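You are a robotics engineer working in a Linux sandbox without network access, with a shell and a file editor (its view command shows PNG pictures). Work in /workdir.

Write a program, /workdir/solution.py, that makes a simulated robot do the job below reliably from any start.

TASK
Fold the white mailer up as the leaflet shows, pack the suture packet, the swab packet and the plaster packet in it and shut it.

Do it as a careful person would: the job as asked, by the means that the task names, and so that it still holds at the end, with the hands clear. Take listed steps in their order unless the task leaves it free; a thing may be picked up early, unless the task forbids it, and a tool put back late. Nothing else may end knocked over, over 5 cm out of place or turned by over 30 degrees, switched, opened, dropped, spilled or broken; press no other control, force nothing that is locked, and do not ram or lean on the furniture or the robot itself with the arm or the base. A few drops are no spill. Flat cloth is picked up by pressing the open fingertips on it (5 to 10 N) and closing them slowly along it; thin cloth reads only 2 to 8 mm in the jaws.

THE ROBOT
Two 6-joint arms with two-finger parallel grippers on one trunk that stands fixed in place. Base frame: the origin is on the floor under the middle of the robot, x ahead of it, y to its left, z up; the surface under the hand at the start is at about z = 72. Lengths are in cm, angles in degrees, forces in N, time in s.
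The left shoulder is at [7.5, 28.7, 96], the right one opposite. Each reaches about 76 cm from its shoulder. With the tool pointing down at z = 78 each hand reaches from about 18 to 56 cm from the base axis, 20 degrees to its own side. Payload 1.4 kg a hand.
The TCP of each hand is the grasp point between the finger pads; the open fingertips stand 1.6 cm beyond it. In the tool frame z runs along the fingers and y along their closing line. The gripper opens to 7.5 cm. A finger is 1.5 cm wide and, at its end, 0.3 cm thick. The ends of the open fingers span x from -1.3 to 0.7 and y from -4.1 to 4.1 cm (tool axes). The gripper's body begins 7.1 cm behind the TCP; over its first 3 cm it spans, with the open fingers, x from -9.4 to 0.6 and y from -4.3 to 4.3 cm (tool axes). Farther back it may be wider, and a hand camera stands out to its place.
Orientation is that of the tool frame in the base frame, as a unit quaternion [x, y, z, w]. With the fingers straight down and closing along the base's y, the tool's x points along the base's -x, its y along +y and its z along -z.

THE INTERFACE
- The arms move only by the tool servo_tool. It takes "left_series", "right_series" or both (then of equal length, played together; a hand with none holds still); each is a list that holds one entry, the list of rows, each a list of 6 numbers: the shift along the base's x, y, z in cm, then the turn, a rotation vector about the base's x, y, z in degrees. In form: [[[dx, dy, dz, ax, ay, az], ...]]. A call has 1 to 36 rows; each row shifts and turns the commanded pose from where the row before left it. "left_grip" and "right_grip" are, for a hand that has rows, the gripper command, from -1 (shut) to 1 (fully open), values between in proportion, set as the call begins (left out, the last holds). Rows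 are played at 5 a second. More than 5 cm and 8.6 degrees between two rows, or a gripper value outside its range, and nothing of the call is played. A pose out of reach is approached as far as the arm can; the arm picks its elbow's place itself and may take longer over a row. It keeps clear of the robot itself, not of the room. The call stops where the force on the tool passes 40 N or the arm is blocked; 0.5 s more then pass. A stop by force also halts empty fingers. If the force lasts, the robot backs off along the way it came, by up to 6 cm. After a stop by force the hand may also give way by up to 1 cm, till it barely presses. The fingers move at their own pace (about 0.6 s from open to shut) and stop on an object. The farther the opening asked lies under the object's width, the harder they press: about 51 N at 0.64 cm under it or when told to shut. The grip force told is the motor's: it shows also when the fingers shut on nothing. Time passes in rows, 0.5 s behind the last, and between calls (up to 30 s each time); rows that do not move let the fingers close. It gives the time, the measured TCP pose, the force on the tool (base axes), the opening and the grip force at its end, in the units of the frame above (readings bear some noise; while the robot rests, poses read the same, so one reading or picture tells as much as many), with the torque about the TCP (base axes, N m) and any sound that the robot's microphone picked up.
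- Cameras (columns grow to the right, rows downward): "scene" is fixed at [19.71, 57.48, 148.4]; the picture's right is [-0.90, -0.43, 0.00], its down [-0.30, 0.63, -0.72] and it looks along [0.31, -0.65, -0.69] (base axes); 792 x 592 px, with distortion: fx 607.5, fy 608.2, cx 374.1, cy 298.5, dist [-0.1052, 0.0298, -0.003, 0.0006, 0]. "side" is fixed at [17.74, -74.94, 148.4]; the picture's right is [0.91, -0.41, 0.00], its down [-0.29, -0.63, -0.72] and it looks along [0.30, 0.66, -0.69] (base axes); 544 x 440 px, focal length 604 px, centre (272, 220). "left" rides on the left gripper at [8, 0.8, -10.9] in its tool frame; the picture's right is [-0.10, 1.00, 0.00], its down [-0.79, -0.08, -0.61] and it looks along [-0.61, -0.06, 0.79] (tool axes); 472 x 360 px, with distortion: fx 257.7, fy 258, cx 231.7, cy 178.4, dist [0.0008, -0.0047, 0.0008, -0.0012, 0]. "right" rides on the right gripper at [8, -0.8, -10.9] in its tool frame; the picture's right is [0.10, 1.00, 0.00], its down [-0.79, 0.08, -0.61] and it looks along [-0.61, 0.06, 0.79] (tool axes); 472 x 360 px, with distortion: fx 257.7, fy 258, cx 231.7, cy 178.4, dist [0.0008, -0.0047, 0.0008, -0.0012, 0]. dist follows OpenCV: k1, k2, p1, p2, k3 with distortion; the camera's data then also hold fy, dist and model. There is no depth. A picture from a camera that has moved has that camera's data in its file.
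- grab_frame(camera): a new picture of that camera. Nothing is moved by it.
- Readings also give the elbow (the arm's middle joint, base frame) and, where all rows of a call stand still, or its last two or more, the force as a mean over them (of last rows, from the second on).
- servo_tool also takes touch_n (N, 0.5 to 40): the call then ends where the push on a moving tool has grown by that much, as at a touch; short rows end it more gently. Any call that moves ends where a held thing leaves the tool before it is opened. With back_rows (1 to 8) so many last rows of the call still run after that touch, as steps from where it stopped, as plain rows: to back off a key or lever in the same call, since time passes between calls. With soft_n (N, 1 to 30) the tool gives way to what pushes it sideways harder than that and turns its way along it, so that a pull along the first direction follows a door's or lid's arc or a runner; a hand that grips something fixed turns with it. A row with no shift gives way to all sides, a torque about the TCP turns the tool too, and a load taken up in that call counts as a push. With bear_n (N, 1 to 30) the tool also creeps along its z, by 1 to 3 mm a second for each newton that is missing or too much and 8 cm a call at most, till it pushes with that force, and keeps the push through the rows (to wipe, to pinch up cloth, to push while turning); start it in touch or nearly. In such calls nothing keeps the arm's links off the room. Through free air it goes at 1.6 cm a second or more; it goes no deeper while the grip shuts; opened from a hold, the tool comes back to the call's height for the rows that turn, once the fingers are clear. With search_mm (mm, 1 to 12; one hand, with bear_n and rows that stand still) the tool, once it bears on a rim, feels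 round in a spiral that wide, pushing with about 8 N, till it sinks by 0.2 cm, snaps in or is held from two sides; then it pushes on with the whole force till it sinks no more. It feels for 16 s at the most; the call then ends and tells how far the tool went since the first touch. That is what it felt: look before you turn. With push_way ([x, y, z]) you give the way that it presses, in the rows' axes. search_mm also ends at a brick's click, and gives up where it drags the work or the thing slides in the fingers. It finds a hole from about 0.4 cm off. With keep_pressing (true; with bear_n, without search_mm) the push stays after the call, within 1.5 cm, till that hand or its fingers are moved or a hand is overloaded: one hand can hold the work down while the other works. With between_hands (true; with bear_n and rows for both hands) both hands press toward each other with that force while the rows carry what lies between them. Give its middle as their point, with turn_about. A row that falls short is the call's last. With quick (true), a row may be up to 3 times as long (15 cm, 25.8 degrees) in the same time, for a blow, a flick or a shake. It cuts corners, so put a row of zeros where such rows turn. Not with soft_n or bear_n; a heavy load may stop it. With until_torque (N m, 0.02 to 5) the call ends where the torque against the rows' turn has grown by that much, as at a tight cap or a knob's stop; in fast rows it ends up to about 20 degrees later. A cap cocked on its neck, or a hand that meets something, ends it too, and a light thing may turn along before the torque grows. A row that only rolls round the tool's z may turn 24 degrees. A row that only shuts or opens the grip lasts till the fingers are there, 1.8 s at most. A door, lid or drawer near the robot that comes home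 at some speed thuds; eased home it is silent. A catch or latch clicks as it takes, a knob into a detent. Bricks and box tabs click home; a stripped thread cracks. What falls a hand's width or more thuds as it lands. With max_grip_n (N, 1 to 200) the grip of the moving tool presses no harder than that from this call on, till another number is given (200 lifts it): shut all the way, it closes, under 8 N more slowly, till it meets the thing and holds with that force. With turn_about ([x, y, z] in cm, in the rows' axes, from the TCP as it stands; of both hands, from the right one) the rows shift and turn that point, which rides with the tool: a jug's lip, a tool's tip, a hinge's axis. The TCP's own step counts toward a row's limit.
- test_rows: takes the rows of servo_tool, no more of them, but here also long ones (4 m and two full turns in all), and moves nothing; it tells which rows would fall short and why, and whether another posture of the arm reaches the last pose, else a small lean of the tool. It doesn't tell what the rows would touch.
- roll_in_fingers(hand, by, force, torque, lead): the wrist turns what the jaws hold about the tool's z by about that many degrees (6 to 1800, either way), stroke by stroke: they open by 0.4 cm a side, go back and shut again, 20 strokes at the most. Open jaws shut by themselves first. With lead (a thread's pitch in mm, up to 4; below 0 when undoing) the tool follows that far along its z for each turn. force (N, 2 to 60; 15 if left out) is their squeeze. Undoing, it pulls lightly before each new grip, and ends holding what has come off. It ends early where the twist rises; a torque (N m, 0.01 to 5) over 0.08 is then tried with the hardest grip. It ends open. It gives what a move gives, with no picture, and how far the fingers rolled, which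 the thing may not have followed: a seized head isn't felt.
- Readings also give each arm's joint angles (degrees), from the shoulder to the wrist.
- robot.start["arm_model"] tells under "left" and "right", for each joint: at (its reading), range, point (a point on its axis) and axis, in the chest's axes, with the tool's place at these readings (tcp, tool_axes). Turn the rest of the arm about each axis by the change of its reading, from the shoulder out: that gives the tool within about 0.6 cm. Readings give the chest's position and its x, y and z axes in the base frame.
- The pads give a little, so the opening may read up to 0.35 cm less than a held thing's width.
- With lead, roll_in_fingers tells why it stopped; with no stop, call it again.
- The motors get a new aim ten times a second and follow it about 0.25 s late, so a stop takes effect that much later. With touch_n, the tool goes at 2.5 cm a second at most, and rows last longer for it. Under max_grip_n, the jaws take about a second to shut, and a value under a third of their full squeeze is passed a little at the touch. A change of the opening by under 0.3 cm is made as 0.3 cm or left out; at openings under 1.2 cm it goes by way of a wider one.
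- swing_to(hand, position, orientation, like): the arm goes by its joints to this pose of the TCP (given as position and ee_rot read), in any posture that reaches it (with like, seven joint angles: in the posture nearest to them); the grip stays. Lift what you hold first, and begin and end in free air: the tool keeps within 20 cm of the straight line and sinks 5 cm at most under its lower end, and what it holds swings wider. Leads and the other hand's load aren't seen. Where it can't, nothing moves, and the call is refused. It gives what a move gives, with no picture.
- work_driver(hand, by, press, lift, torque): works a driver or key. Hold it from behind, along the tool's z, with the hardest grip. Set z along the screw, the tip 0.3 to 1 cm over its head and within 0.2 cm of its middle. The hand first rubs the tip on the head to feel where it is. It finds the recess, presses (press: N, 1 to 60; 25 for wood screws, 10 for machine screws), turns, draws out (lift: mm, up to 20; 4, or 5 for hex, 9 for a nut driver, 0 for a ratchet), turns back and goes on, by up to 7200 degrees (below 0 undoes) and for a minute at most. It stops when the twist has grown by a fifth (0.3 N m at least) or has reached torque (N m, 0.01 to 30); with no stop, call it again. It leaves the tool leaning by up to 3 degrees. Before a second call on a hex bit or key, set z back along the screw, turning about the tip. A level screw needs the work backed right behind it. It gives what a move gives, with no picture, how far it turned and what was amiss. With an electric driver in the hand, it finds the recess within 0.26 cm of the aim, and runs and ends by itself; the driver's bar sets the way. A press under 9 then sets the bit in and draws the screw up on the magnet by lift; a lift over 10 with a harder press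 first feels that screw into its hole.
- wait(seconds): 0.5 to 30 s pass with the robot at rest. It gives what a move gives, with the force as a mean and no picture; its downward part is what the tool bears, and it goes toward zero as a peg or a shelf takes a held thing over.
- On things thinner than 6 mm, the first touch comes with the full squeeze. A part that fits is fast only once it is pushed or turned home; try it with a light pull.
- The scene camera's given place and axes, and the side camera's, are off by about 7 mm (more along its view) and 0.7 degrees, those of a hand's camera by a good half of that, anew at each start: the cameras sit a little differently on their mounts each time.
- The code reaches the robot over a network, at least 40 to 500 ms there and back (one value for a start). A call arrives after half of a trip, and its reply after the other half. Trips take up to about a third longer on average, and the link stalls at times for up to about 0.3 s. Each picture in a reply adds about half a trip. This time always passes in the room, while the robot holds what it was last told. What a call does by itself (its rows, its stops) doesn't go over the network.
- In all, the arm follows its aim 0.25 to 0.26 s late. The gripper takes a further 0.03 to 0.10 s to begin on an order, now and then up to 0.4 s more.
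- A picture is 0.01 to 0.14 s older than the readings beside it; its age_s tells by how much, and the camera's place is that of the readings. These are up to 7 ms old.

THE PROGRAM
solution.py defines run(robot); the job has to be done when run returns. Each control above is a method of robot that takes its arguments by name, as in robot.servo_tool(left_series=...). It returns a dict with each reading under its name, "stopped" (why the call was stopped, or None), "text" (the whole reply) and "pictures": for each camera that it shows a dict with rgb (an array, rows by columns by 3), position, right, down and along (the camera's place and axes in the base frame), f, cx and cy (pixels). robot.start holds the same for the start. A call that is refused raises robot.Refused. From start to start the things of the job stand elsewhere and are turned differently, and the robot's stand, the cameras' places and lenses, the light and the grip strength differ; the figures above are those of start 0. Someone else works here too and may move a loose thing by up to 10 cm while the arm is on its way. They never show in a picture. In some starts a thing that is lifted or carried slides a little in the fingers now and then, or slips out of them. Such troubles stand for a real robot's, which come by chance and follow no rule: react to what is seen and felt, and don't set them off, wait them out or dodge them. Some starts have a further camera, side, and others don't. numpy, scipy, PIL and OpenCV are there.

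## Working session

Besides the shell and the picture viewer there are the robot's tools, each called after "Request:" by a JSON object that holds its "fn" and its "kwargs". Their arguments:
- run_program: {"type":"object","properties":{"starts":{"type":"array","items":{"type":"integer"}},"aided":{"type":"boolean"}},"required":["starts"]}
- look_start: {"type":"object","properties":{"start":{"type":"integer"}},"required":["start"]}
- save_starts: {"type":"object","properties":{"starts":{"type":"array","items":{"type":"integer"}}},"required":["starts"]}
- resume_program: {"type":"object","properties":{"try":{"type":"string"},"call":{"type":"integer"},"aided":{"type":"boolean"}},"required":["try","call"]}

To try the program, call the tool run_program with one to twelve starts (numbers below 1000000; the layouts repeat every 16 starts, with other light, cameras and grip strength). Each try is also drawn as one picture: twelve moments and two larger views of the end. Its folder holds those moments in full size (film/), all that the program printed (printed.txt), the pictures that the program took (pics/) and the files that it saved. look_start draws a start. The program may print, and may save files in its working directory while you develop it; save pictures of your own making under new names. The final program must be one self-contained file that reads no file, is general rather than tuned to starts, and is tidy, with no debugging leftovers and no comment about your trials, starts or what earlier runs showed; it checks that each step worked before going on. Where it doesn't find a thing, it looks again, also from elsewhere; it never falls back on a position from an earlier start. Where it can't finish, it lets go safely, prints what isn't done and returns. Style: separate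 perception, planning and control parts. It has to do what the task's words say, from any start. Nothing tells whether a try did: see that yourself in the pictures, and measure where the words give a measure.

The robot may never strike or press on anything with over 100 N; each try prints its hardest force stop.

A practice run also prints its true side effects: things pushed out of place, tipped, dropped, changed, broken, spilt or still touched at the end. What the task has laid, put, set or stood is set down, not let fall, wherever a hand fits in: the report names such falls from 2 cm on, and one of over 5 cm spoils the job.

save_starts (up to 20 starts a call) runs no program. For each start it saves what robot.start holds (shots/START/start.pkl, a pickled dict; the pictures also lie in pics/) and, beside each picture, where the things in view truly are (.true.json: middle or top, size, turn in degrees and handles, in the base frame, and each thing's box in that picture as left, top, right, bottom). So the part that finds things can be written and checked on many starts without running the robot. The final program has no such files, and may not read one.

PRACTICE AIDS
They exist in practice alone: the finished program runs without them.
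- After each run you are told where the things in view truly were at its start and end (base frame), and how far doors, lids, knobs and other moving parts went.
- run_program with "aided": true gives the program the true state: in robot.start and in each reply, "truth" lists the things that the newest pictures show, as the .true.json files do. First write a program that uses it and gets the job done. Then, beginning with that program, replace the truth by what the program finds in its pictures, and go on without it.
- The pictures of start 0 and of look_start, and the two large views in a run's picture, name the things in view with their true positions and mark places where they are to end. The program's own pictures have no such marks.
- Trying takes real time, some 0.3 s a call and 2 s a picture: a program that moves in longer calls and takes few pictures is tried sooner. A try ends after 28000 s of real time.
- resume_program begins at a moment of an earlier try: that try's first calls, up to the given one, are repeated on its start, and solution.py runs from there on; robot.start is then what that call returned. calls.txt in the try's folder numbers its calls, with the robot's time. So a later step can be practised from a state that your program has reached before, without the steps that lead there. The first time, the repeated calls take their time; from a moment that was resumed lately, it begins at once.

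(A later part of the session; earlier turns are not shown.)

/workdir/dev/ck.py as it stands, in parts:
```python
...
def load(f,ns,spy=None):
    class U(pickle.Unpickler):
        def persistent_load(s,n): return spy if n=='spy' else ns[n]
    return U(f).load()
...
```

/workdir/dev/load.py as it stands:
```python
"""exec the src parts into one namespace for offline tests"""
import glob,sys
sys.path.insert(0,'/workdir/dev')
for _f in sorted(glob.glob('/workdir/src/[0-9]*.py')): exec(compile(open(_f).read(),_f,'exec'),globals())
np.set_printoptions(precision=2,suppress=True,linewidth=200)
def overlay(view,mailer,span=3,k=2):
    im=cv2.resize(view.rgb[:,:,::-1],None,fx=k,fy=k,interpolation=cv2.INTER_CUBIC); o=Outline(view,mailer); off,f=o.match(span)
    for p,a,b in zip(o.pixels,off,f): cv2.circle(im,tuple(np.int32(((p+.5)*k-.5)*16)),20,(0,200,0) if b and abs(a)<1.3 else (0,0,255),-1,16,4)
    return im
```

```bash
cd /workdir && cat tmp/p1.py; echo ------; cat tmp/p2.py; echo ------; cat tmp/r3.py; echo ------; cat tmp/r4.py; echo -----; cat dev/kinbot.py; echo ----; cat build.py; python3 - <<'E'
import json,glob
for s in range(16):
    f=sorted(glob.glob(f'/workdir/shots/{s}/**/*scene*.true.json',recursive=True))[0]
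    d=json.load(open(f)); d=d if isinstance(d,list) else d.get('things',d)
    print(s,[(t['name'][:14],[round(x) for x in (t.get('centre') or t.get('top') or [])[:2]]) for t in d if not t['name'].startswith('white mailer ')])
E
```

```text
import sys; sys.path.insert(0,'/workdir/dev')
from load import *
import load,ck
def job_at(run,n): return ck.load(open(f'/workdir/runs/{run}/ck_{n}.pkl','rb'),load.__dict__,None)[0]
if __name__=='__main__':
  for run,n in [('053_start36',79),('053_start36',151),('053_start36',183),('053_start47',68),('053_start34',None),('053_start35',None)]:
    if n is None: n=max(int(l.split()[0]) for l in open(f'/workdir/runs/{run}/log.txt').read().split('swing<pinch_fold')[0].split('\n') if 'MARK' in l)
    j=job_at(run,n); arms={s:h.arm for s,h in j.crew.hands.items()}; p=front_wall_pinch(arms,j.mailer); print(run,n,j.mailer.pose,p); a=arms[p.side]; root=p.root(0); q=a.home
    for sh,f in((0,0),(0,24),(.5,20),(1,16)):
        g=p.waypoint(j.mailer,root,sh,7.5-5*sh,f); q=a.readings_for(g.point,g.turn,q,g.at)
        if q is None: print('none');q=a.home; continue
        aim=q+np.degrees(a.torques(q,g.point,g.push)/STIFFNESS); tcp,tool=a.pose(aim); x,_,z=(tcp+HAND_CORNERS@tool.T).T
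        print(q,aim,round(np.minimum(16-x,87-z).max(),1),'lowest corner',(a.pose(q)[0]+HAND_CORNERS@a.pose(q)[1].T)[:,2].min().round(1))
------
from p1 import *
def off(a,g,q=None):
    q=a.readings_for(g.point,g.turn,a.home,g.at); aim=q+(np.degrees(1/STIFFNESS)+FLEX)*a.torques(q,g.point,g.push)
    (p,R),(P,RR)=a.pose(q),a.pose(aim); return np.linalg.norm(P-p).round(1),np.linalg.norm(rotvec_of(RR@R.T)).round(0),(aim-q).round(0)
for run,n in [('053_start36',123),('053_start36',151),('053_start36',167),('053_start36',183),('053_start35',54)]:
    j=job_at(run,n); arms={s:h.arm for s,h in j.crew.hands.items()}; p=front_wall_pinch(arms,j.mailer); a=arms[p.side]; root=p.root(0)
    print(run,n,[off(a,p.waypoint(j.mailer,root,sh,7.5-5*sh,24-8*sh))[:2] for sh in(0,.33,.5,.67,1)])
j.mailer=Mailer(41.5,0,0); a=arms[-1]
print('ridge',off(a,j.on_outer_wall(-1,9.6,3.2,58,1.5,29)),'stroke',off(a,j.astride(-1,9,1.3,28)),'pin',off(a,Place(j.mailer,-1)((0,18,.3),posture(90,38),1,22*DOWN)))
g,w=on_ears(Place(j.mailer.with_folds({FRONT:80,BACK:80,'right front ear':80,'right back ear':80}),-1),(90,90));print('ears',off(a,replace(g,push=19*DOWN)))
------
"kinematic dry run of the whole flow on the layouts; perception replaced by the truth"
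import sys; sys.path.insert(0,'/workdir/dev')
from kinbot import *
from top import *
import load
ideal()
def dry(n,whole=False,T=None):
    T=T or truth(n); m=T['white mailer']; M=Mailer(*m['centre'][:2],wrapped(m['yaw']+90)); bot=KinBot(n); job=Job(bot); crew=job.crew
    W={p.name:replace(p,x=T[p.name]['centre'][0],y=T[p.name]['centre'][1],yaw=wrapped(T[p.name]['yaw'],180)) for p in PACKETS}; W0=dict(W); log=[]
    st=start(n); fixed=[View(st['pictures'][c]) for c in crew.fixed_cameras]
    for v in fixed: aim_roughly(v,M,3.2); fit_edges([v],M,(8,5,3,3),camera=(1,1))
    crew.look=lambda c:None
    def bearings():
        bot.label='cal'; crew.swing(*map(parked,SIDES))
        for side in SIDES: job.look_from(*calibration_looks(M,side),parked(side))
        job.mailer=M; job.look_over_table(); job.bare=bare_table(fixed,M); edge=[30.5,26.5,26.5,26,21,21,30.5,23,21,30.5,25,35.7,30,26,20.5,28.5][n%16]; job.bare&=MAP_X>edge+1; job.station=np.array([np.clip(edge+6.4,36,43),0,0])
    def over():
        for side in SIDES: job.look_from(*table_looks(side))
        job.packets={k:W[k] for k in job.packets}
    def survey(*s): job.mailer=refolded(job.mailer.with_folds(job.stirred),{}); job.stirred={}
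    job.get_bearings=bearings; job.look_over_table=over; job.survey=survey; job.check_hold=lambda *a:0
    load.find_packet=lambda v,p:(W[p.name],.1); load.shows_inside=lambda *a:True
    def wrap(name,after=None):
        f=getattr(job,name)
        def g(*a):
            bot.label=name; r=f(*a)
            if after: after(r,*a)
            return r
        setattr(job,name,g)
    def raked(r,side,p): W[p.name]=r; log.append('rake '+p.name[:3])
    def aside(r,name,_): W[name]=job.packets[name]; log.append(f'{name[:3]}->{W[name].x:.0f},{W[name].y:.0f}')
    wrap('rake',raked); wrap('move_aside',aside); wrap('drag',lambda r,s,sh:log.append(f'drag{s}')); wrap('pack'); wrap('slide',lambda r,w,a:log.append(f'slide{w[0].side}>{a.yaw:.0f}')); wrap('pinch_fold',lambda r,p,now:log.append(f'pin{p.side},{p.crease[1]},{p.camera},{p.pitch[1]}') if p.crease[0]<0 and now<5 else 0)
    wrap('reach_for',lambda r,name:log.append(f'p{r[1]}'))
    for k in 'crease_inner_wall raise_front_wall raise_back_wall fold_ears lock_side_wall fold_wing fold_tuck_flap lower_lid press_lid_home'.split(): wrap(k)
    ch=job.crew.grip
    def grip(side,op,*a,**k): bot.hold[SIDE_NAME[side]]=.3; return ch(side,op,*a,**k)
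    crew.grip=grip; bot.hold=dict(left=.3,right=.3)
    try:
        if whole: job.do()
        else:
            bearings(); job.stand_by(*SIDES); job.achieve('lay',job.is_in_place,job.put_in_place,tries=12); job.station[0]=max(41,job.station[0]); job.mailer=Mailer(job.station[0],0,0,{k:0 if k in(LID,TUCK) or 'wing' in k else 90 for k in CREASES})
            for k in list(job.packets): job.pack(k)
    except (Trouble,GiveUp) as e: log.append(f'FAIL {e}')
    # clearance of the standing box while fetching packets
    B={k:v for k,v in zip(PANELS,job.mailer.corners()) if k in('lid','left lid wing','right lid wing','tuck flap')}; near=(9,)
    if not whole:
      for _,l,q,g in bot.trace[::2]:
        if l in('pack','reach_for') and _>n_drag(bot):
            for h in q: near=min(near,geo.nearest({k:v for k,v in geo.arm_parts(geo.KIN[h],h,q[h],g[h]).items() if k!='upper'},B,3)[:3],key=lambda x:x[0])
    print(n,f't{bot.t:.0f} x{job.station[0]:.0f}',*log,{k:float(v) for k,v in bot.guard.items() if v<2},'box',np.round(near[0],1),near[1:],flush=True)
    im=from_above(fixed[0],fixed[0].rgb)[0][...,::-1].copy(); im[job.bare]=im[job.bare]*[.7,1,.7]; nd=needed_room(M,np.array([36,0,0])); im[nd]=im[nd]*[.8,.8,1]
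    im[cells_under([p.corners() for p in W.values()])]=255,0,0
    return cv2.resize(im[:19:-1,::-1],None,fx=1.5,fy=1.5)
def n_drag(bot): return max([t[0] for t in bot.trace if t[1]=='slide']+[0])+3
if __name__=='__main__':
    ims=[dry(int(n),'w' in sys.argv) for n in sys.argv[1:] if n!='w']
    while len(ims)%4: ims.append(ims[0]*0)
    cv2.imwrite(f'/workdir/tmp/m{int(sys.argv[1])//8}.png',np.vstack([np.hstack(ims[i:i+4]) for i in range(0,len(ims),4)]))
------
import sys; sys.path.insert(0,'/workdir/dev')
from kinbot import *
ideal()
for pose in eval(sys.argv[1]):
    bot=KinBot(3); job=Job(bot); crew=job.crew; crew.look=lambda c:None; job.is_in_place=lambda:True
    job.mailer=Mailer(*pose,{k:0 if k in(LID,TUCK) or 'wing' in k else 90 for k in CREASES}); job.station=np.array(pose)
    def survey(*s): job.mailer=refolded(job.mailer.with_folds(job.stirred),{}); job.stirred={}
    job.survey=survey; job.check_hold=lambda *a:0; bot.hold=dict(left=.3,right=.3)
    crew.swing(*map(parked,SIDES)); job.stand_by(*SIDES); log=[]
    try:
        for side in SIDES:
            for pitch in (0,25): bot.label='put'; job.put_in(side,PACKETS[0],pitch); job.look_inside(side); job.stand_by(side)
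        bot.label='shut'; job.shut()
    except (Trouble,GiveUp) as e: log.append(f'FAIL {e}')
    print(pose,*log,{k:float(v) for k,v in bot.guard.items() if v<1.5},flush=True)
-----
"""Kinematic stand-in: no physics, checks reach and guard distances, records the hands' hulls."""
import pickle
from load import *
import load,geo
class KinBot:
    class Refused(Exception): pass
    def __init__(s,n=10,check=True):
        s.st=pickle.load(open(f'/workdir/shots/{n}/start.pkl','rb')); s.arm={h:Arm(s.st,g) for h,g in(('left',1),('right',-1))}
        s.q={h:np.array(s.st[h+'_joint angles'])[JOINTS] for h in s.arm}; s.cmd={h:a.pose(s.q[h]) for h,a in s.arm.items()}; s.g=dict(left=7.5,right=7.5); s.hold=dict(left=0,right=0)
        s.t=0; s.n=0; s.check=check; s.trace=[]; s.guard={}; s.label=''; s.start=dict(s.st,**s.reply())
    def reply(s,**more):
        r=dict(stopped=None,t=s.t,**more)
        for h,a in s.arm.items():
            p,R=a.pose(s.q[h]); r.update({h+'_position':p,h+'_ee_rot':Rotation.from_matrix(R).as_quat(),h+'_joint angles':np.insert(s.q[h],2,0),h+'_opening':max(s.g[h],s.hold[h]),h+'_wrist_force':np.zeros(3),h+'_grasp_force':10})
        return r
    def servo_tool(s,max_grip_n=None,**a):
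        s.n+=1; H=[h for h in s.arm if h+'_series' in a]; n=len(a[H[0]+'_series'][0]); more={}; s.t+=n/5+.8
        for h in H:
            if h+'_grip' in a: s.g[h]=(a[h+'_grip']+1)*3.75
        for i in range(n):
            for h in H:
                r=np.array(a[h+'_series'][0][i]); s.cmd[h]=s.cmd[h][0]+r[:3],rotation(r[3:])@s.cmd[h][1]
                q=s.arm[h].solve(*s.cmd[h],s.q[h],np.zeros(3),s.arm[h].limits+[[-2],[2]])
                if q is None: more['out of reach']=1
                else: s.q[h]=q
            s.trace.append((s.n,s.label,dict(s.q),{h:max(s.g[h],s.hold[h]) for h in s.g}))
            if s.check and (i%3==0 or i==n-1):
                A={h:geo.arm_parts(geo.KIN[h],h,s.q[h],s.g[h]) for h in s.q}
                for w in [geo.nearest(A['left'],A['right'],3)]+[geo.nearest({h[0]+k:v for k,v in A[h].items() if k!='upper'},{'beam':geo.BEAM},3) for h in H]:
                    if w[1]: k=(s.label,w[1],w[2]); s.guard[k]=min(s.guard.get(k,9),round(w[0],1))
        return s.reply(**more)
    def wait(s,seconds): s.t+=seconds; return s.reply()
def ideal():
    for k in('SAG','FLEX','BACKLASH'): getattr(load,k)[:]=0
    load.FRICTION_LAG[:]=1e-6; load.STIFFNESS[:]=1e9
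def low_shapes(bot,z=2.6):
    "xy hulls of the parts of the hands under z"
    out=[]
    for n,label,q,g in bot.trace:
        for h in q:
            p,R=bot.arm[h].pose(q[h])
            if p[2]>72+14: continue
            for k,v in geo.arm_parts(geo.KIN[h],h,q[h],g[h]).items():
                d=v[:,2]-72-z
                if d.min()<0:
                    a,b=v[d<0],v[d>=0]; pts=[a]
                    if len(b): t=((72+z-a[:,2])[:,None]/(b[None,:,2]-a[:,None,2]))[...,None]; pts.append((a[:,None]+t*(b[None]-a[:,None])).reshape(-1,3))
                    out.append((label,np.vstack(pts)))
    return out
----
"""python3 build.py [experiment.py]: solution.py from src/ (with the dev hooks and an experiment if given)."""
import glob,sys
s=''.join(open(f).read().rstrip('\n')+'\n\n\n' for f in sorted(glob.glob('/workdir/src/[0-9]*.py'))).rstrip('\n')+'\n'
if len(sys.argv)>1: s+=open('/workdir/dev/hooks.py').read()+'\n'+open(sys.argv[1]).read()
open('/workdir/solution.py','w').write(s)
0 [('white mailer', [44, -10]), ('suture packet', [37, 22]), ('swab packet', [52, 20]), ('plaster packet', [55, -39])]
1 [('white mailer', [39, -19]), ('suture packet', [60, 20]), ('swab packet', [59, 3]), ('plaster packet', [53, -45]), ('suture hank', [34, 39]), ('suture hank', [34, 42]), ('suture hank', [34, 36]), ('suture hank', [34, 45]), ('suture hank', [34, 48]), ('suture hank', [34, 51])]
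2 [('white mailer', [34, 12]), ('suture packet', [40, 44]), ('swab packet', [52, 39]), ('plaster packet', [37, -29])]
3 [('white mailer', [35, 6]), ('suture packet', [38, 37]), ('swab packet', [59, 28]), ('plaster packet', [43, -40]), ('suture hank', [34, 58]), ('suture hank', [34, 55]), ('suture hank', [34, 61]), ('suture hank', [34, 52]), ('suture hank', [34, 49]), ('suture hank', [34, 46]), ('hank block', [34, 54]), ('domed lid', [48, 55])]
4 [('white mailer', [51, -14]), ('suture packet', [48, 28]), ('swab packet', [57, 14]), ('plaster packet', [37, -46])]
5 [('white mailer', [41, 8]), ('suture packet', [38, 42]), ('swab packet', [54, 37]), ('plaster packet', [53, -21])]
6 [('white mailer', [45, -14]), ('suture packet', [40, 11]), ('swab packet', [54, 22]), ('plaster packet', [38, -48]), ('suture hank', [39, 42]), ('suture hank', [39, 39]), ('suture hank', [39, 45]), ('suture hank', [39, 36]), ('suture hank', [39, 48]), ('suture hank', [39, 51]), ('hank block', [39, 44])]
7 [('white mailer', [38, -6]), ('suture packet', [31, 24]), ('swab packet', [50, 28]), ('plaster packet', [54, -43]), ('suture hank', [29, 41])]
8 [('white mailer', [42, -15]), ('suture packet', [34, 25]), ('swab packet', [53, 10]), ('plaster packet', [40, -47])]
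9 [('white mailer', [39, 10]), ('suture packet', [41, 48]), ('swab packet', [64, 26]), ('plaster packet', [43, -31])]
10 [('white mailer', [39, -7]), ('suture packet', [35, 27]), ('swab packet', [56, 17]), ('plaster packet', [63, -27])]
11 [('white mailer', [44, -12]), ('suture packet', [49, 24]), ('swab packet', [56, 11]), ('plaster packet', [57, -42])]
12 [('white mailer', [49, -18]), ('suture packet', [40, 18]), ('swab packet', [55, 22]), ('plaster packet', [46, -42])]
13 [('white mailer', [36, -4]), ('suture packet', [47, 28]), ('swab packet', [32, 24]), ('plaster packet', [48, -36])]
14 [('white mailer', [36, 1]), ('suture packet', [54, 24]), ('swab packet', [41, 32]), ('plaster packet', [33, -44])]
15 [('white mailer', [34, 7]), ('suture packet', [26, 37]), ('swab packet', [53, 36]), ('plaster packet', [36, -24])]
```

```bash
cd /workdir && cat src/33_track.py
```

```text
# ======================================================================================
# Perception: following the mailer as it is folded
# ======================================================================================

DIRECTIONS = 24
# How far each kind of crease may stand folded, and in what steps that is searched.
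FOLD_RANGES = {"front wall": (120, 3), "back wall": (110, 2), "lid": (100, 2), "tuck flap": (130, 4), "ear": (110, 4),
               "outer wall": (100, 3), "inner wall": (185, 4), "lid wing": (130, 4)}
FLAPS = [name for name in CREASES if not name.endswith("top")]


class Evidence:
    """For each pixel and direction: how much more a view shows an edge there than round about."""

    def __init__(self, view, tolerance):
        slope = np.array(np.gradient(view.grey)[::-1])
        size, angle = np.hypot(*slope), np.arctan2(-slope[1], -slope[0])
        grid = np.float32(np.indices(size.shape)[::-1])
        ahead, behind = (cv2.remap(size, *(grid + way * slope / (size + 1e-6)), cv2.INTER_LINEAR) for way in (1, -1))
        faint = max(2.5 * np.median(size[view.blocked == 0]), 3.5)
        ridges = (size >= ahead) * (size > behind) * size ** 3 / (size ** 3 + faint ** 3) * (view.blocked == 0)
        signed = [ridges * np.maximum(np.cos(angle - way), 0) ** 16 for way in np.arange(DIRECTIONS) * 2 * np.pi / DIRECTIONS]
        either = [one + other for one, other in zip(signed, signed[DIRECTIONS // 2:])]
        self.view, self.maps = view, []
        for image in np.float32(signed + either):
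            near, around = (2.5 * tolerance * cv2.GaussianBlur(image, (0, 0), width) for width in (tolerance, 3 * tolerance))
            self.maps.append(np.minimum(near, 1) - 0.5 * np.minimum(around, 1) - 0.2)
        self.maps = np.array(self.maps) * (view.blocked == 0)

    def score(self, outline, pixels=None):
        """How well the edges of an outline are borne out, at its own pixels or at other sets of them."""
        pixels = outline.pixels if pixels is None else pixels
        way = np.int32(np.rint(np.arctan2(*outline.across.T[::-1]) * DIRECTIONS / 2 / np.pi))
        which = np.where(outline.lit, way % DIRECTIONS, DIRECTIONS + way % (DIRECTIONS // 2))
        shown = self.view.shows(pixels)
        columns, rows = np.moveaxis(np.int32(np.rint(pixels * shown[..., None])), -1, 0)
        return (self.maps[which, rows, columns] * shown) @ outline.weights()


def merit(evidence, mailer):
    return sum(seen.score(Outline(seen.view, mailer, 2)) for seen in evidence)


def search_place(evidence, mailer, reach, step, unsure=()):
    """The mailer moved, within a reach (cm, degrees), to where its edges are borne out best. Near is favoured."""
    shifts = np.array([(x, y, 0) for x, y in product(steps(-reach[0], reach[0], step[0]), repeat=2)])
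    sure, places = ~CARRIED[:, [name in unsure for name in CREASES]].any(1), []
    for turn in steps(-reach[1], reach[1], step[1]):
        total = -6 * np.log1p((shifts ** 2).sum(1) + (turn / 4) ** 2)
        for seen in evidence:
            outline = Outline(seen.view, mailer.moved_to(*mailer.pose + [0, 0, turn]), 2)
            outline.length *= np.where(sure[outline.panel], 1, 0.15)
            total += seen.score(outline, seen.view.project(outline.points + shifts[:, None]))
        places.append((total.max(), *mailer.pose + shifts[total.argmax()] + [0, 0, turn]))
    return mailer.moved_to(*max(places)[1:])


def whole_fold(mailer, flap):
    """A flap's fold. An inner wall shares its bend with the narrow top that it hangs on."""
    return mailer.folds[flap] + (mailer.folds[PANELS[flap].parent] if flap.endswith("inner wall") else 0)


def refolded(mailer, folds):
    for flap, fold in folds.items():
        top = {PANELS[flap].parent: 0.55 * max(fold - 25, 0)} if flap.endswith("inner wall") else {}
        mailer = mailer.with_folds({**top, flap: fold - sum(top.values())})
    fixed = mailer.fixed_folds()
    held = {wall: np.clip(mailer.folds[wall], 80, 92) for wall in (FRONT, BACK) if fixed}
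    return mailer.with_folds({**fixed, **held})


def search_folds(evidence, mailer, flaps, likely, pull, reach=200, coarse=1):
    """The mailer with these flaps at the folds that are borne out best. Those of the likely mailers are favoured."""
    def choices(flap):
        most, step = next(limits for kind, limits in FOLD_RANGES.items() if flap.endswith(kind))
        now = whole_fold(mailer, flap)
        return steps(max(now - reach, -3), min(now + reach, most), coarse * step)

    def worth(folds):
        off = np.linalg.norm(expected - folds, axis=1).min()
        return merit(evidence, refolded(mailer, dict(zip(flaps, folds)))) - pull * np.log1p((off / 8) ** 2)

    expected = np.array([[whole_fold(one, flap) for flap in flaps] for one in likely])
    return refolded(mailer, dict(zip(flaps, max([*expected, *product(*map(choices, flaps))], key=worth))))


def search_flap(evidence, mailer, flap, likely, pull):
    """The same for one flap over its whole range. An outer wall is searched together with its inner wall."""
    if not flap.endswith("outer wall"):
        return search_folds(evidence, mailer, [flap], likely, pull)
    pair = [flap, flap.replace("outer", "inner")]
    mailer = search_folds(evidence, mailer, pair, likely, pull, coarse=2.5)
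    for each in pair:
        mailer = search_folds(evidence, mailer, [each], likely, pull, reach=12)
    return mailer


def fit_mailer(evidence, mailer, before, stirred):
    """Searches and fits the place and folds of a mailer that is roughly known."""
    def refined(mailer, spans):
        folds = [0 if name in mailer.fixed_folds() else 8 if name in stirred else 3 if mailer.folds[name] > 5 else 1
                 for name in CREASES]
        return fit_edges([seen.view for seen in evidence], mailer, spans, (0.5, 1.5), folds, (0.06, 0.12))

    likely = [mailer, before]
    for flap in sorted(FLAPS, key=lambda flap: "outer" not in flap):
        if flap in stirred and ("outer" in flap or flap not in mailer.fixed_folds()):
            mailer = search_flap(evidence, mailer, flap, likely, 5)
    fit = refined(mailer, (4, 3))
    mailer = fit.mailer
    for flap in FLAPS if len(evidence) > 1 else ():
        own, carried = np.array(list(PANELS)) == flap, CARRIED[:, CREASES.index(flap)]
        found = min((fit.support[panels].sum() + 3) / (fit.expected[panels].sum() + 1) for panels in (own, carried))
        if flap not in mailer.fixed_folds():
            if found < 0.55:
                mailer = search_flap(evidence, mailer, flap, [mailer], 10)
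            elif found < 0.85 and mailer.folds[flap] > 5:
                mailer = search_folds(evidence, mailer, [flap], [mailer], 8, reach=15)
        elif found < 0.4 and "outer" in flap:
            mailer = search_flap(evidence, mailer, flap, [mailer], 10)
    return refined(mailer, (3, 2))


def track_mailer(views, before, stirred):
    """Finds the mailer anew; `stirred` holds the likely folds of the creases that were worked on."""
    guess = before.with_folds({**{name: 0.0 for name, fold in before.folds.items() if fold < 4}, **stirred})
    evidence, fits = [Evidence(view, 1.3) for view in views], []

    def beginnings():
        yield search_place(evidence, guess, (2.1, 6), (0.3, 1.5), stirred), stirred
        yield guess, stirred
        if len(views) > 1:
            rough, loose = [Evidence(view, 3) for view in views], [name for name in FLAPS if guess.folds[name] > 5]
            far = [search_place(rough, mailer, (13, 36), (0.7, 3)) for mailer in [guess] + [before] * bool(stirred)]
            if guess.folds["back wall"] < 20:
                far += [guess.moved_to(*find_blank(view).mailer.pose) for view in views]
            yield search_place(evidence, max(far, key=partial(merit, rough)), (0.9, 3), (0.3, 1)), [*stirred, *loose]
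            yield search_place(evidence, fits[0].mailer, (0.9, 3), (0.3, 1)), [*stirred, *loose]

    for mailer, unsure in beginnings():
        fits.append(fit_mailer(evidence, mailer, before, unsure))
        fits.sort(key=lambda fit: -merit(evidence, fit.mailer))
        if fits[0].share > 0.7:
            break
    return fits[0]
```

```bash
cd /workdir/tmp && python3 p2.py; python3 p1.py; cd ..; grep -h "blocked" runs/05[0-3]*/log.txt | cut -c1-260 | head -20
```

```text
053_start36 123 [(np.float64(10.1), np.float64(11.0)), (np.float64(11.4), np.float64(17.0)), (np.float64(12.3), np.float64(20.0)), (np.float64(13.0), np.float64(22.0)), (np.float64(12.7), np.float64(24.0))]
053_start36 151 [(np.float64(9.5), np.float64(11.0)), (np.float64(10.9), np.float64(16.0)), (np.float64(11.8), np.float64(19.0)), (np.float64(12.5), np.float64(21.0)), (np.float64(12.1), np.float64(23.0))]
053_start36 167 [(np.float64(9.1), np.float64(11.0)), (np.float64(10.5), np.float64(16.0)), (np.float64(11.4), np.float64(19.0)), (np.float64(11.9), np.float64(21.0)), (np.float64(11.4), np.float64(22.0))]
053_start36 183 [(np.float64(8.7), np.float64(5.0)), (np.float64(10.0), np.float64(14.0)), (np.float64(11.1), np.float64(17.0)), (np.float64(11.8), np.float64(20.0)), (np.float64(11.9), np.float64(21.0))]
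053_start35 54 [(np.float64(5.9), np.float64(13.0)), (np.float64(3.5), np.float64(3.0)), (np.float64(3.6), np.float64(2.0)), (np.float64(4.4), np.float64(6.0)), (np.float64(6.1), np.float64(11.0))]
ridge (np.float64(14.8), np.float64(30.0), array([ 0.,  8.,  4., 18., 15., -6.])) stroke (np.float64(12.3), np.float64(22.0), array([ 0.,  8.,  5.,  9., -5., -0.])) pin (np.float64(7.7), np.float64(15.0), array([ 0.,  6.,  3.,  1., 11.,  0.]))
ears (np.float64(9.5), np.float64(20.0), array([ 0.,  5.,  3.,  4., 16.,  0.]))
053_start36 79 [  49.73  -14.65 -176.03] Pinch(side=-1, crease=(-5.4, -5.5), camera=90, inner=-1, length=6.32, tilt=48, pitch=(0, 20), most_inset=2.0, bite=19)
[ 6.88 79.08 31.65 66.81 89.35 93.83] [ 6.88 79.08 31.65 66.81 89.35 93.83] -37.1 lowest corner 79.6
[ 6.88 78.88 31.53 66.79 89.24 93.82] [ 6.88 87.07 35.68 63.26 94.57 93.43] -33.8 lowest corner 79.8
[ 11.15  48.71  94.33  11.58 102.2   97.61] [ 11.15  55.56  98.78  19.02 102.73  95.89] -25.3 lowest corner 78.0
[ 17.73  47.1  121.16 -34.53 119.42 101.46] [ 17.73  52.54 124.75 -22.29 116.45  98.76] -21.5 lowest corner 74.1
053_start36 151 [  45.9   -14.26 -180.87] Pinch(side=-1, crease=(-5.4, -5.5), camera=90, inner=-1, length=6.32, tilt=48, pitch=(0, 20), most_inset=2.0, bite=19)
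[ 7.18 62.27 65.73 49.56 89.35 98.96] [ 7.18 62.27 65.73 49.56 89.35 98.96] -32.6 lowest corner 79.6
[ 7.18 62.05 65.71 49.47 89.24 98.96] [ 7.18 69.51 69.54 46.33 94.9  98.56] -29.3 lowest corner 79.7
[ 13.03  42.25 107.21   6.77 104.68 104.06] [ 13.03  48.5  111.33  14.06 104.57 102.42] -21.3 lowest corner 78.0
[ 21.72  43.53 129.5  -34.91 125.22 109.43] [ 21.72  48.46 132.67 -23.64 120.88 106.83] -17.5 lowest corner 74.0
053_start36 183 [  41.51  -13.24 -187.24] Pinch(side=-1, crease=(-5.4, 5.5), camera=270, inner=1, length=6.32, tilt=48, pitch=(0, 20), most_inset=2.0, bite=19)
[ 29.35  72.28  45.44  59.82  89.11 -52.5 ] [ 29.35  72.28  45.44  59.82  89.11 -52.5 ] -29.0 lowest corner 79.6
[ 29.35  72.04  45.41  59.79  89.22 -52.5 ] [ 29.35  79.64  49.05  54.03  87.77 -52.54] -26.7 lowest corner 79.8
[ 33.73  46.2   99.68   6.56  96.93 -51.86] [ 33.73  52.5  103.65  12.03  92.6  -49.54] -18.8 lowest corner 77.8
[ 38.15  45.83 128.17 -46.26 104.47 -59.49] [ 38.15  50.81 131.29 -34.97 100.28 -55.67] -15.1 lowest corner 73.9
053_start47 68 [34.6   6.59 -0.02] Pinch(side=1, crease=(-5.4, 5.5), camera=90, inner=-1, length=6.32, tilt=48, pitch=(0, 20), most_inset=2.0, bite=19)
[ 50.58  29.14 129.79  20.02  91.99 -42.09] [ 50.58  29.14 129.79  20.02  91.99 -42.09] -2.9 lowest corner 80.1
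[ 50.58  29.1  129.73  19.99  92.11 -42.09] [ 50.58  33.75 132.44  19.74  83.25 -41.84] 0.2 lowest corner 80.1
[ 35.74  39.54 111.12  42.7   70.62 -57.7 ] [ 35.74  43.53 112.88  37.28  71.21 -59.42] -7.8 lowest corner 78.0
[ 25.36  61.23  84.55  71.67  55.64 -71.73] [ 25.36  64.36  85.08  61.39  59.58 -74.48] -14.2 lowest corner 73.5
053_start34 68 [34.97 11.48 12.29] Pinch(side=1, crease=(-5.4, 5.5), camera=90, inner=-1, length=6.32, tilt=48, pitch=(0, 20), most_inset=2.0, bite=19)
[ 42.7   28.97 131.53  22.21  90.09 -37.35] [ 42.7   28.97 131.53  22.21  90.09 -37.35] -3.7 lowest corner 79.6
[ 42.7   28.92 131.46  22.22  90.18 -37.35] [ 42.7   33.16 133.74  20.13  83.48 -37.72] -1.3 lowest corner 79.7
[ 26.66  37.88 115.47  42.25  67.86 -53.92] [ 26.66  41.47 116.88  35.68  70.08 -55.84] -8.6 lowest corner 77.8
[ 15.31  58.51  91.48  69.34  52.08 -68.98] [ 15.31  61.28  91.69  58.19  56.92 -72.12] -14.4 lowest corner 73.7
053_start35 54 [36.09  5.84 -1.74] Pinch(side=1, crease=(-5.4, 5.5), camera=90, inner=-1, length=6.32, tilt=48, pitch=(0, 20), most_inset=2.0, bite=19)
[ 47.53  31.6  125.21  23.52  90.42 -40.37] [ 47.53  31.6  125.21  23.52  90.42 -40.37] -4.7 lowest corner 80.2
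[ 47.53  31.57 125.16  23.51  90.53 -40.37] [ 47.53  36.55 128.05  23.45  82.57 -40.41] -1.4 lowest corner 80.2
[ 34.23  43.34 103.83  48.67  69.75 -54.59] [ 34.23  47.58 105.66  42.63  70.68 -56.42] -9.6 lowest corner 78.1
[ 24.86  66.41  73.47  80.06  55.2  -67.46] [ 24.86  69.73  74.08  69.09  59.07 -70.5 ] -16.1 lowest corner 74.0
97 t231 follow<pinch_fold box 43.5 -9.0 -174 |  | r [-5.9 -5.1  1.3] F[-1  0 -3] op0.0 stopped:stopped in row 16 (right hand): the arm was blocked (hand on something outside); the commanded pose is now the measured one stops so far:1
97 TROUBLE stopped in row 16 (right hand): the arm was blocked (hand on something outside); the commanded pose is now the measured one
123 t318 follow<pinch_fold box 42.5 -8.8 -175 |  | r [-5.7 -5.1  1.3] F[-2  1 -4] op0.0 stopped:stopped in row 16 (right hand): the arm was blocked (hand on something outside); the commanded pose is now the measured one stops so far:3, the hardest at 40 N
123 TROUBLE stopped in row 16 (right hand): the arm was blocked (hand on something outside); the commanded pose is now the measured one
136 t363 follow<pinch_fold box 41.6 -8.6 -176 |  | r [-5.7 -5.1  1.3] F[-1  0 -3] op0.0 stopped:stopped in row 16 (right hand): the arm was blocked (hand on something outside); the commanded pose is now the measured one stops so far:4, the hardest at 40 N
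136 TROUBLE stopped in row 16 (right hand): the arm was blocked (hand on something outside); the commanded pose is now the measured one
149 t408 follow<pinch_fold box 40.8 -8.5 -177 |  | r [-5.4 -5.3  1.4] F[-1  1 -3] op0.0 stopped:stopped in row 16 (right hand): the arm was blocked (hand on something outside); the commanded pose is now the measured one stops so far:5, the hardest at 40 N
149 TROUBLE stopped in row 16 (right hand): the arm was blocked (hand on something outside); the commanded pose is now the measured one
193 t546 follow<pinch_fold box 41.4 -7.8 -176 | front=97 | r [-4.3 -5.3  1. ] F[-1  1 -6] op2.7 g1 stopped:stopped in row 4 (right hand): the arm was blocked (hand on something outside); the commanded pose is now the measured one stops so far:6, the hardest at
193 TROUBLE stopped in row 4 (right hand): the arm was blocked (hand on something outside); the commanded pose is now the measured one
149 t267 follow<pinch_fold box 35.4 1.1 124 | front=53 | l [-5.9  5.4  1.4] F[-1  0 -4] op5.4 g8 stopped:stopped in row 16 (left hand): the arm was blocked (hand on something outside); the commanded pose is now the measured one stops so far:1
149 TROUBLE stopped in row 16 (left hand): the arm was blocked (hand on something outside); the commanded pose is now the measured one
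188 t362 follow<pinch_fold box 34.4 3.3 123 |  | l [-5.1  5.2  0.6] F[-2  0 -5] op0.7 stopped:stopped in row 4 (left hand): the arm was blocked (hand on something outside); the commanded pose is now the measured one stops so far:2
188 TROUBLE stopped in row 4 (left hand): the arm was blocked (hand on something outside); the commanded pose is now the measured one
93 t222 follow<pinch_fold box 49.8 -14.6 -176 |  | r [-3.7 -5.5  1.1] F[-16   1  -6] op7.5 stopped:stopped in row 10 (right hand): the arm was blocked (hand on something outside); the commanded pose is now the measured one stops so far:1
93 TROUBLE stopped in row 10 (right hand): the arm was blocked (hand on something outside); the commanded pose is now the measured one
116 t304 follow<pinch_fold box 47.5 -14.6 -179 |  | r [-2.6 -6.3  1.6] F[-6  1 -3] op7.5 stopped:stopped in row 10 (right hand): the arm was blocked (hand on something outside); the commanded pose is now the measured one stops so far:2
116 TROUBLE stopped in row 10 (right hand): the arm was blocked (hand on something outside); the commanded pose is now the measured one
129 t345 follow<pinch_fold box 47.5 -14.6 180 | front=52 | r [-5.7 -5.2  1.4] F[-1  0 -4] op5.6 g8 stopped:stopped in row 16 (right hand): the arm was blocked (hand on something outside); the commanded pose is now the measured one stops so far:3
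129 TROUBLE stopped in row 16 (right hand): the arm was blocked (hand on something outside); the commanded pose is now the measured one
```

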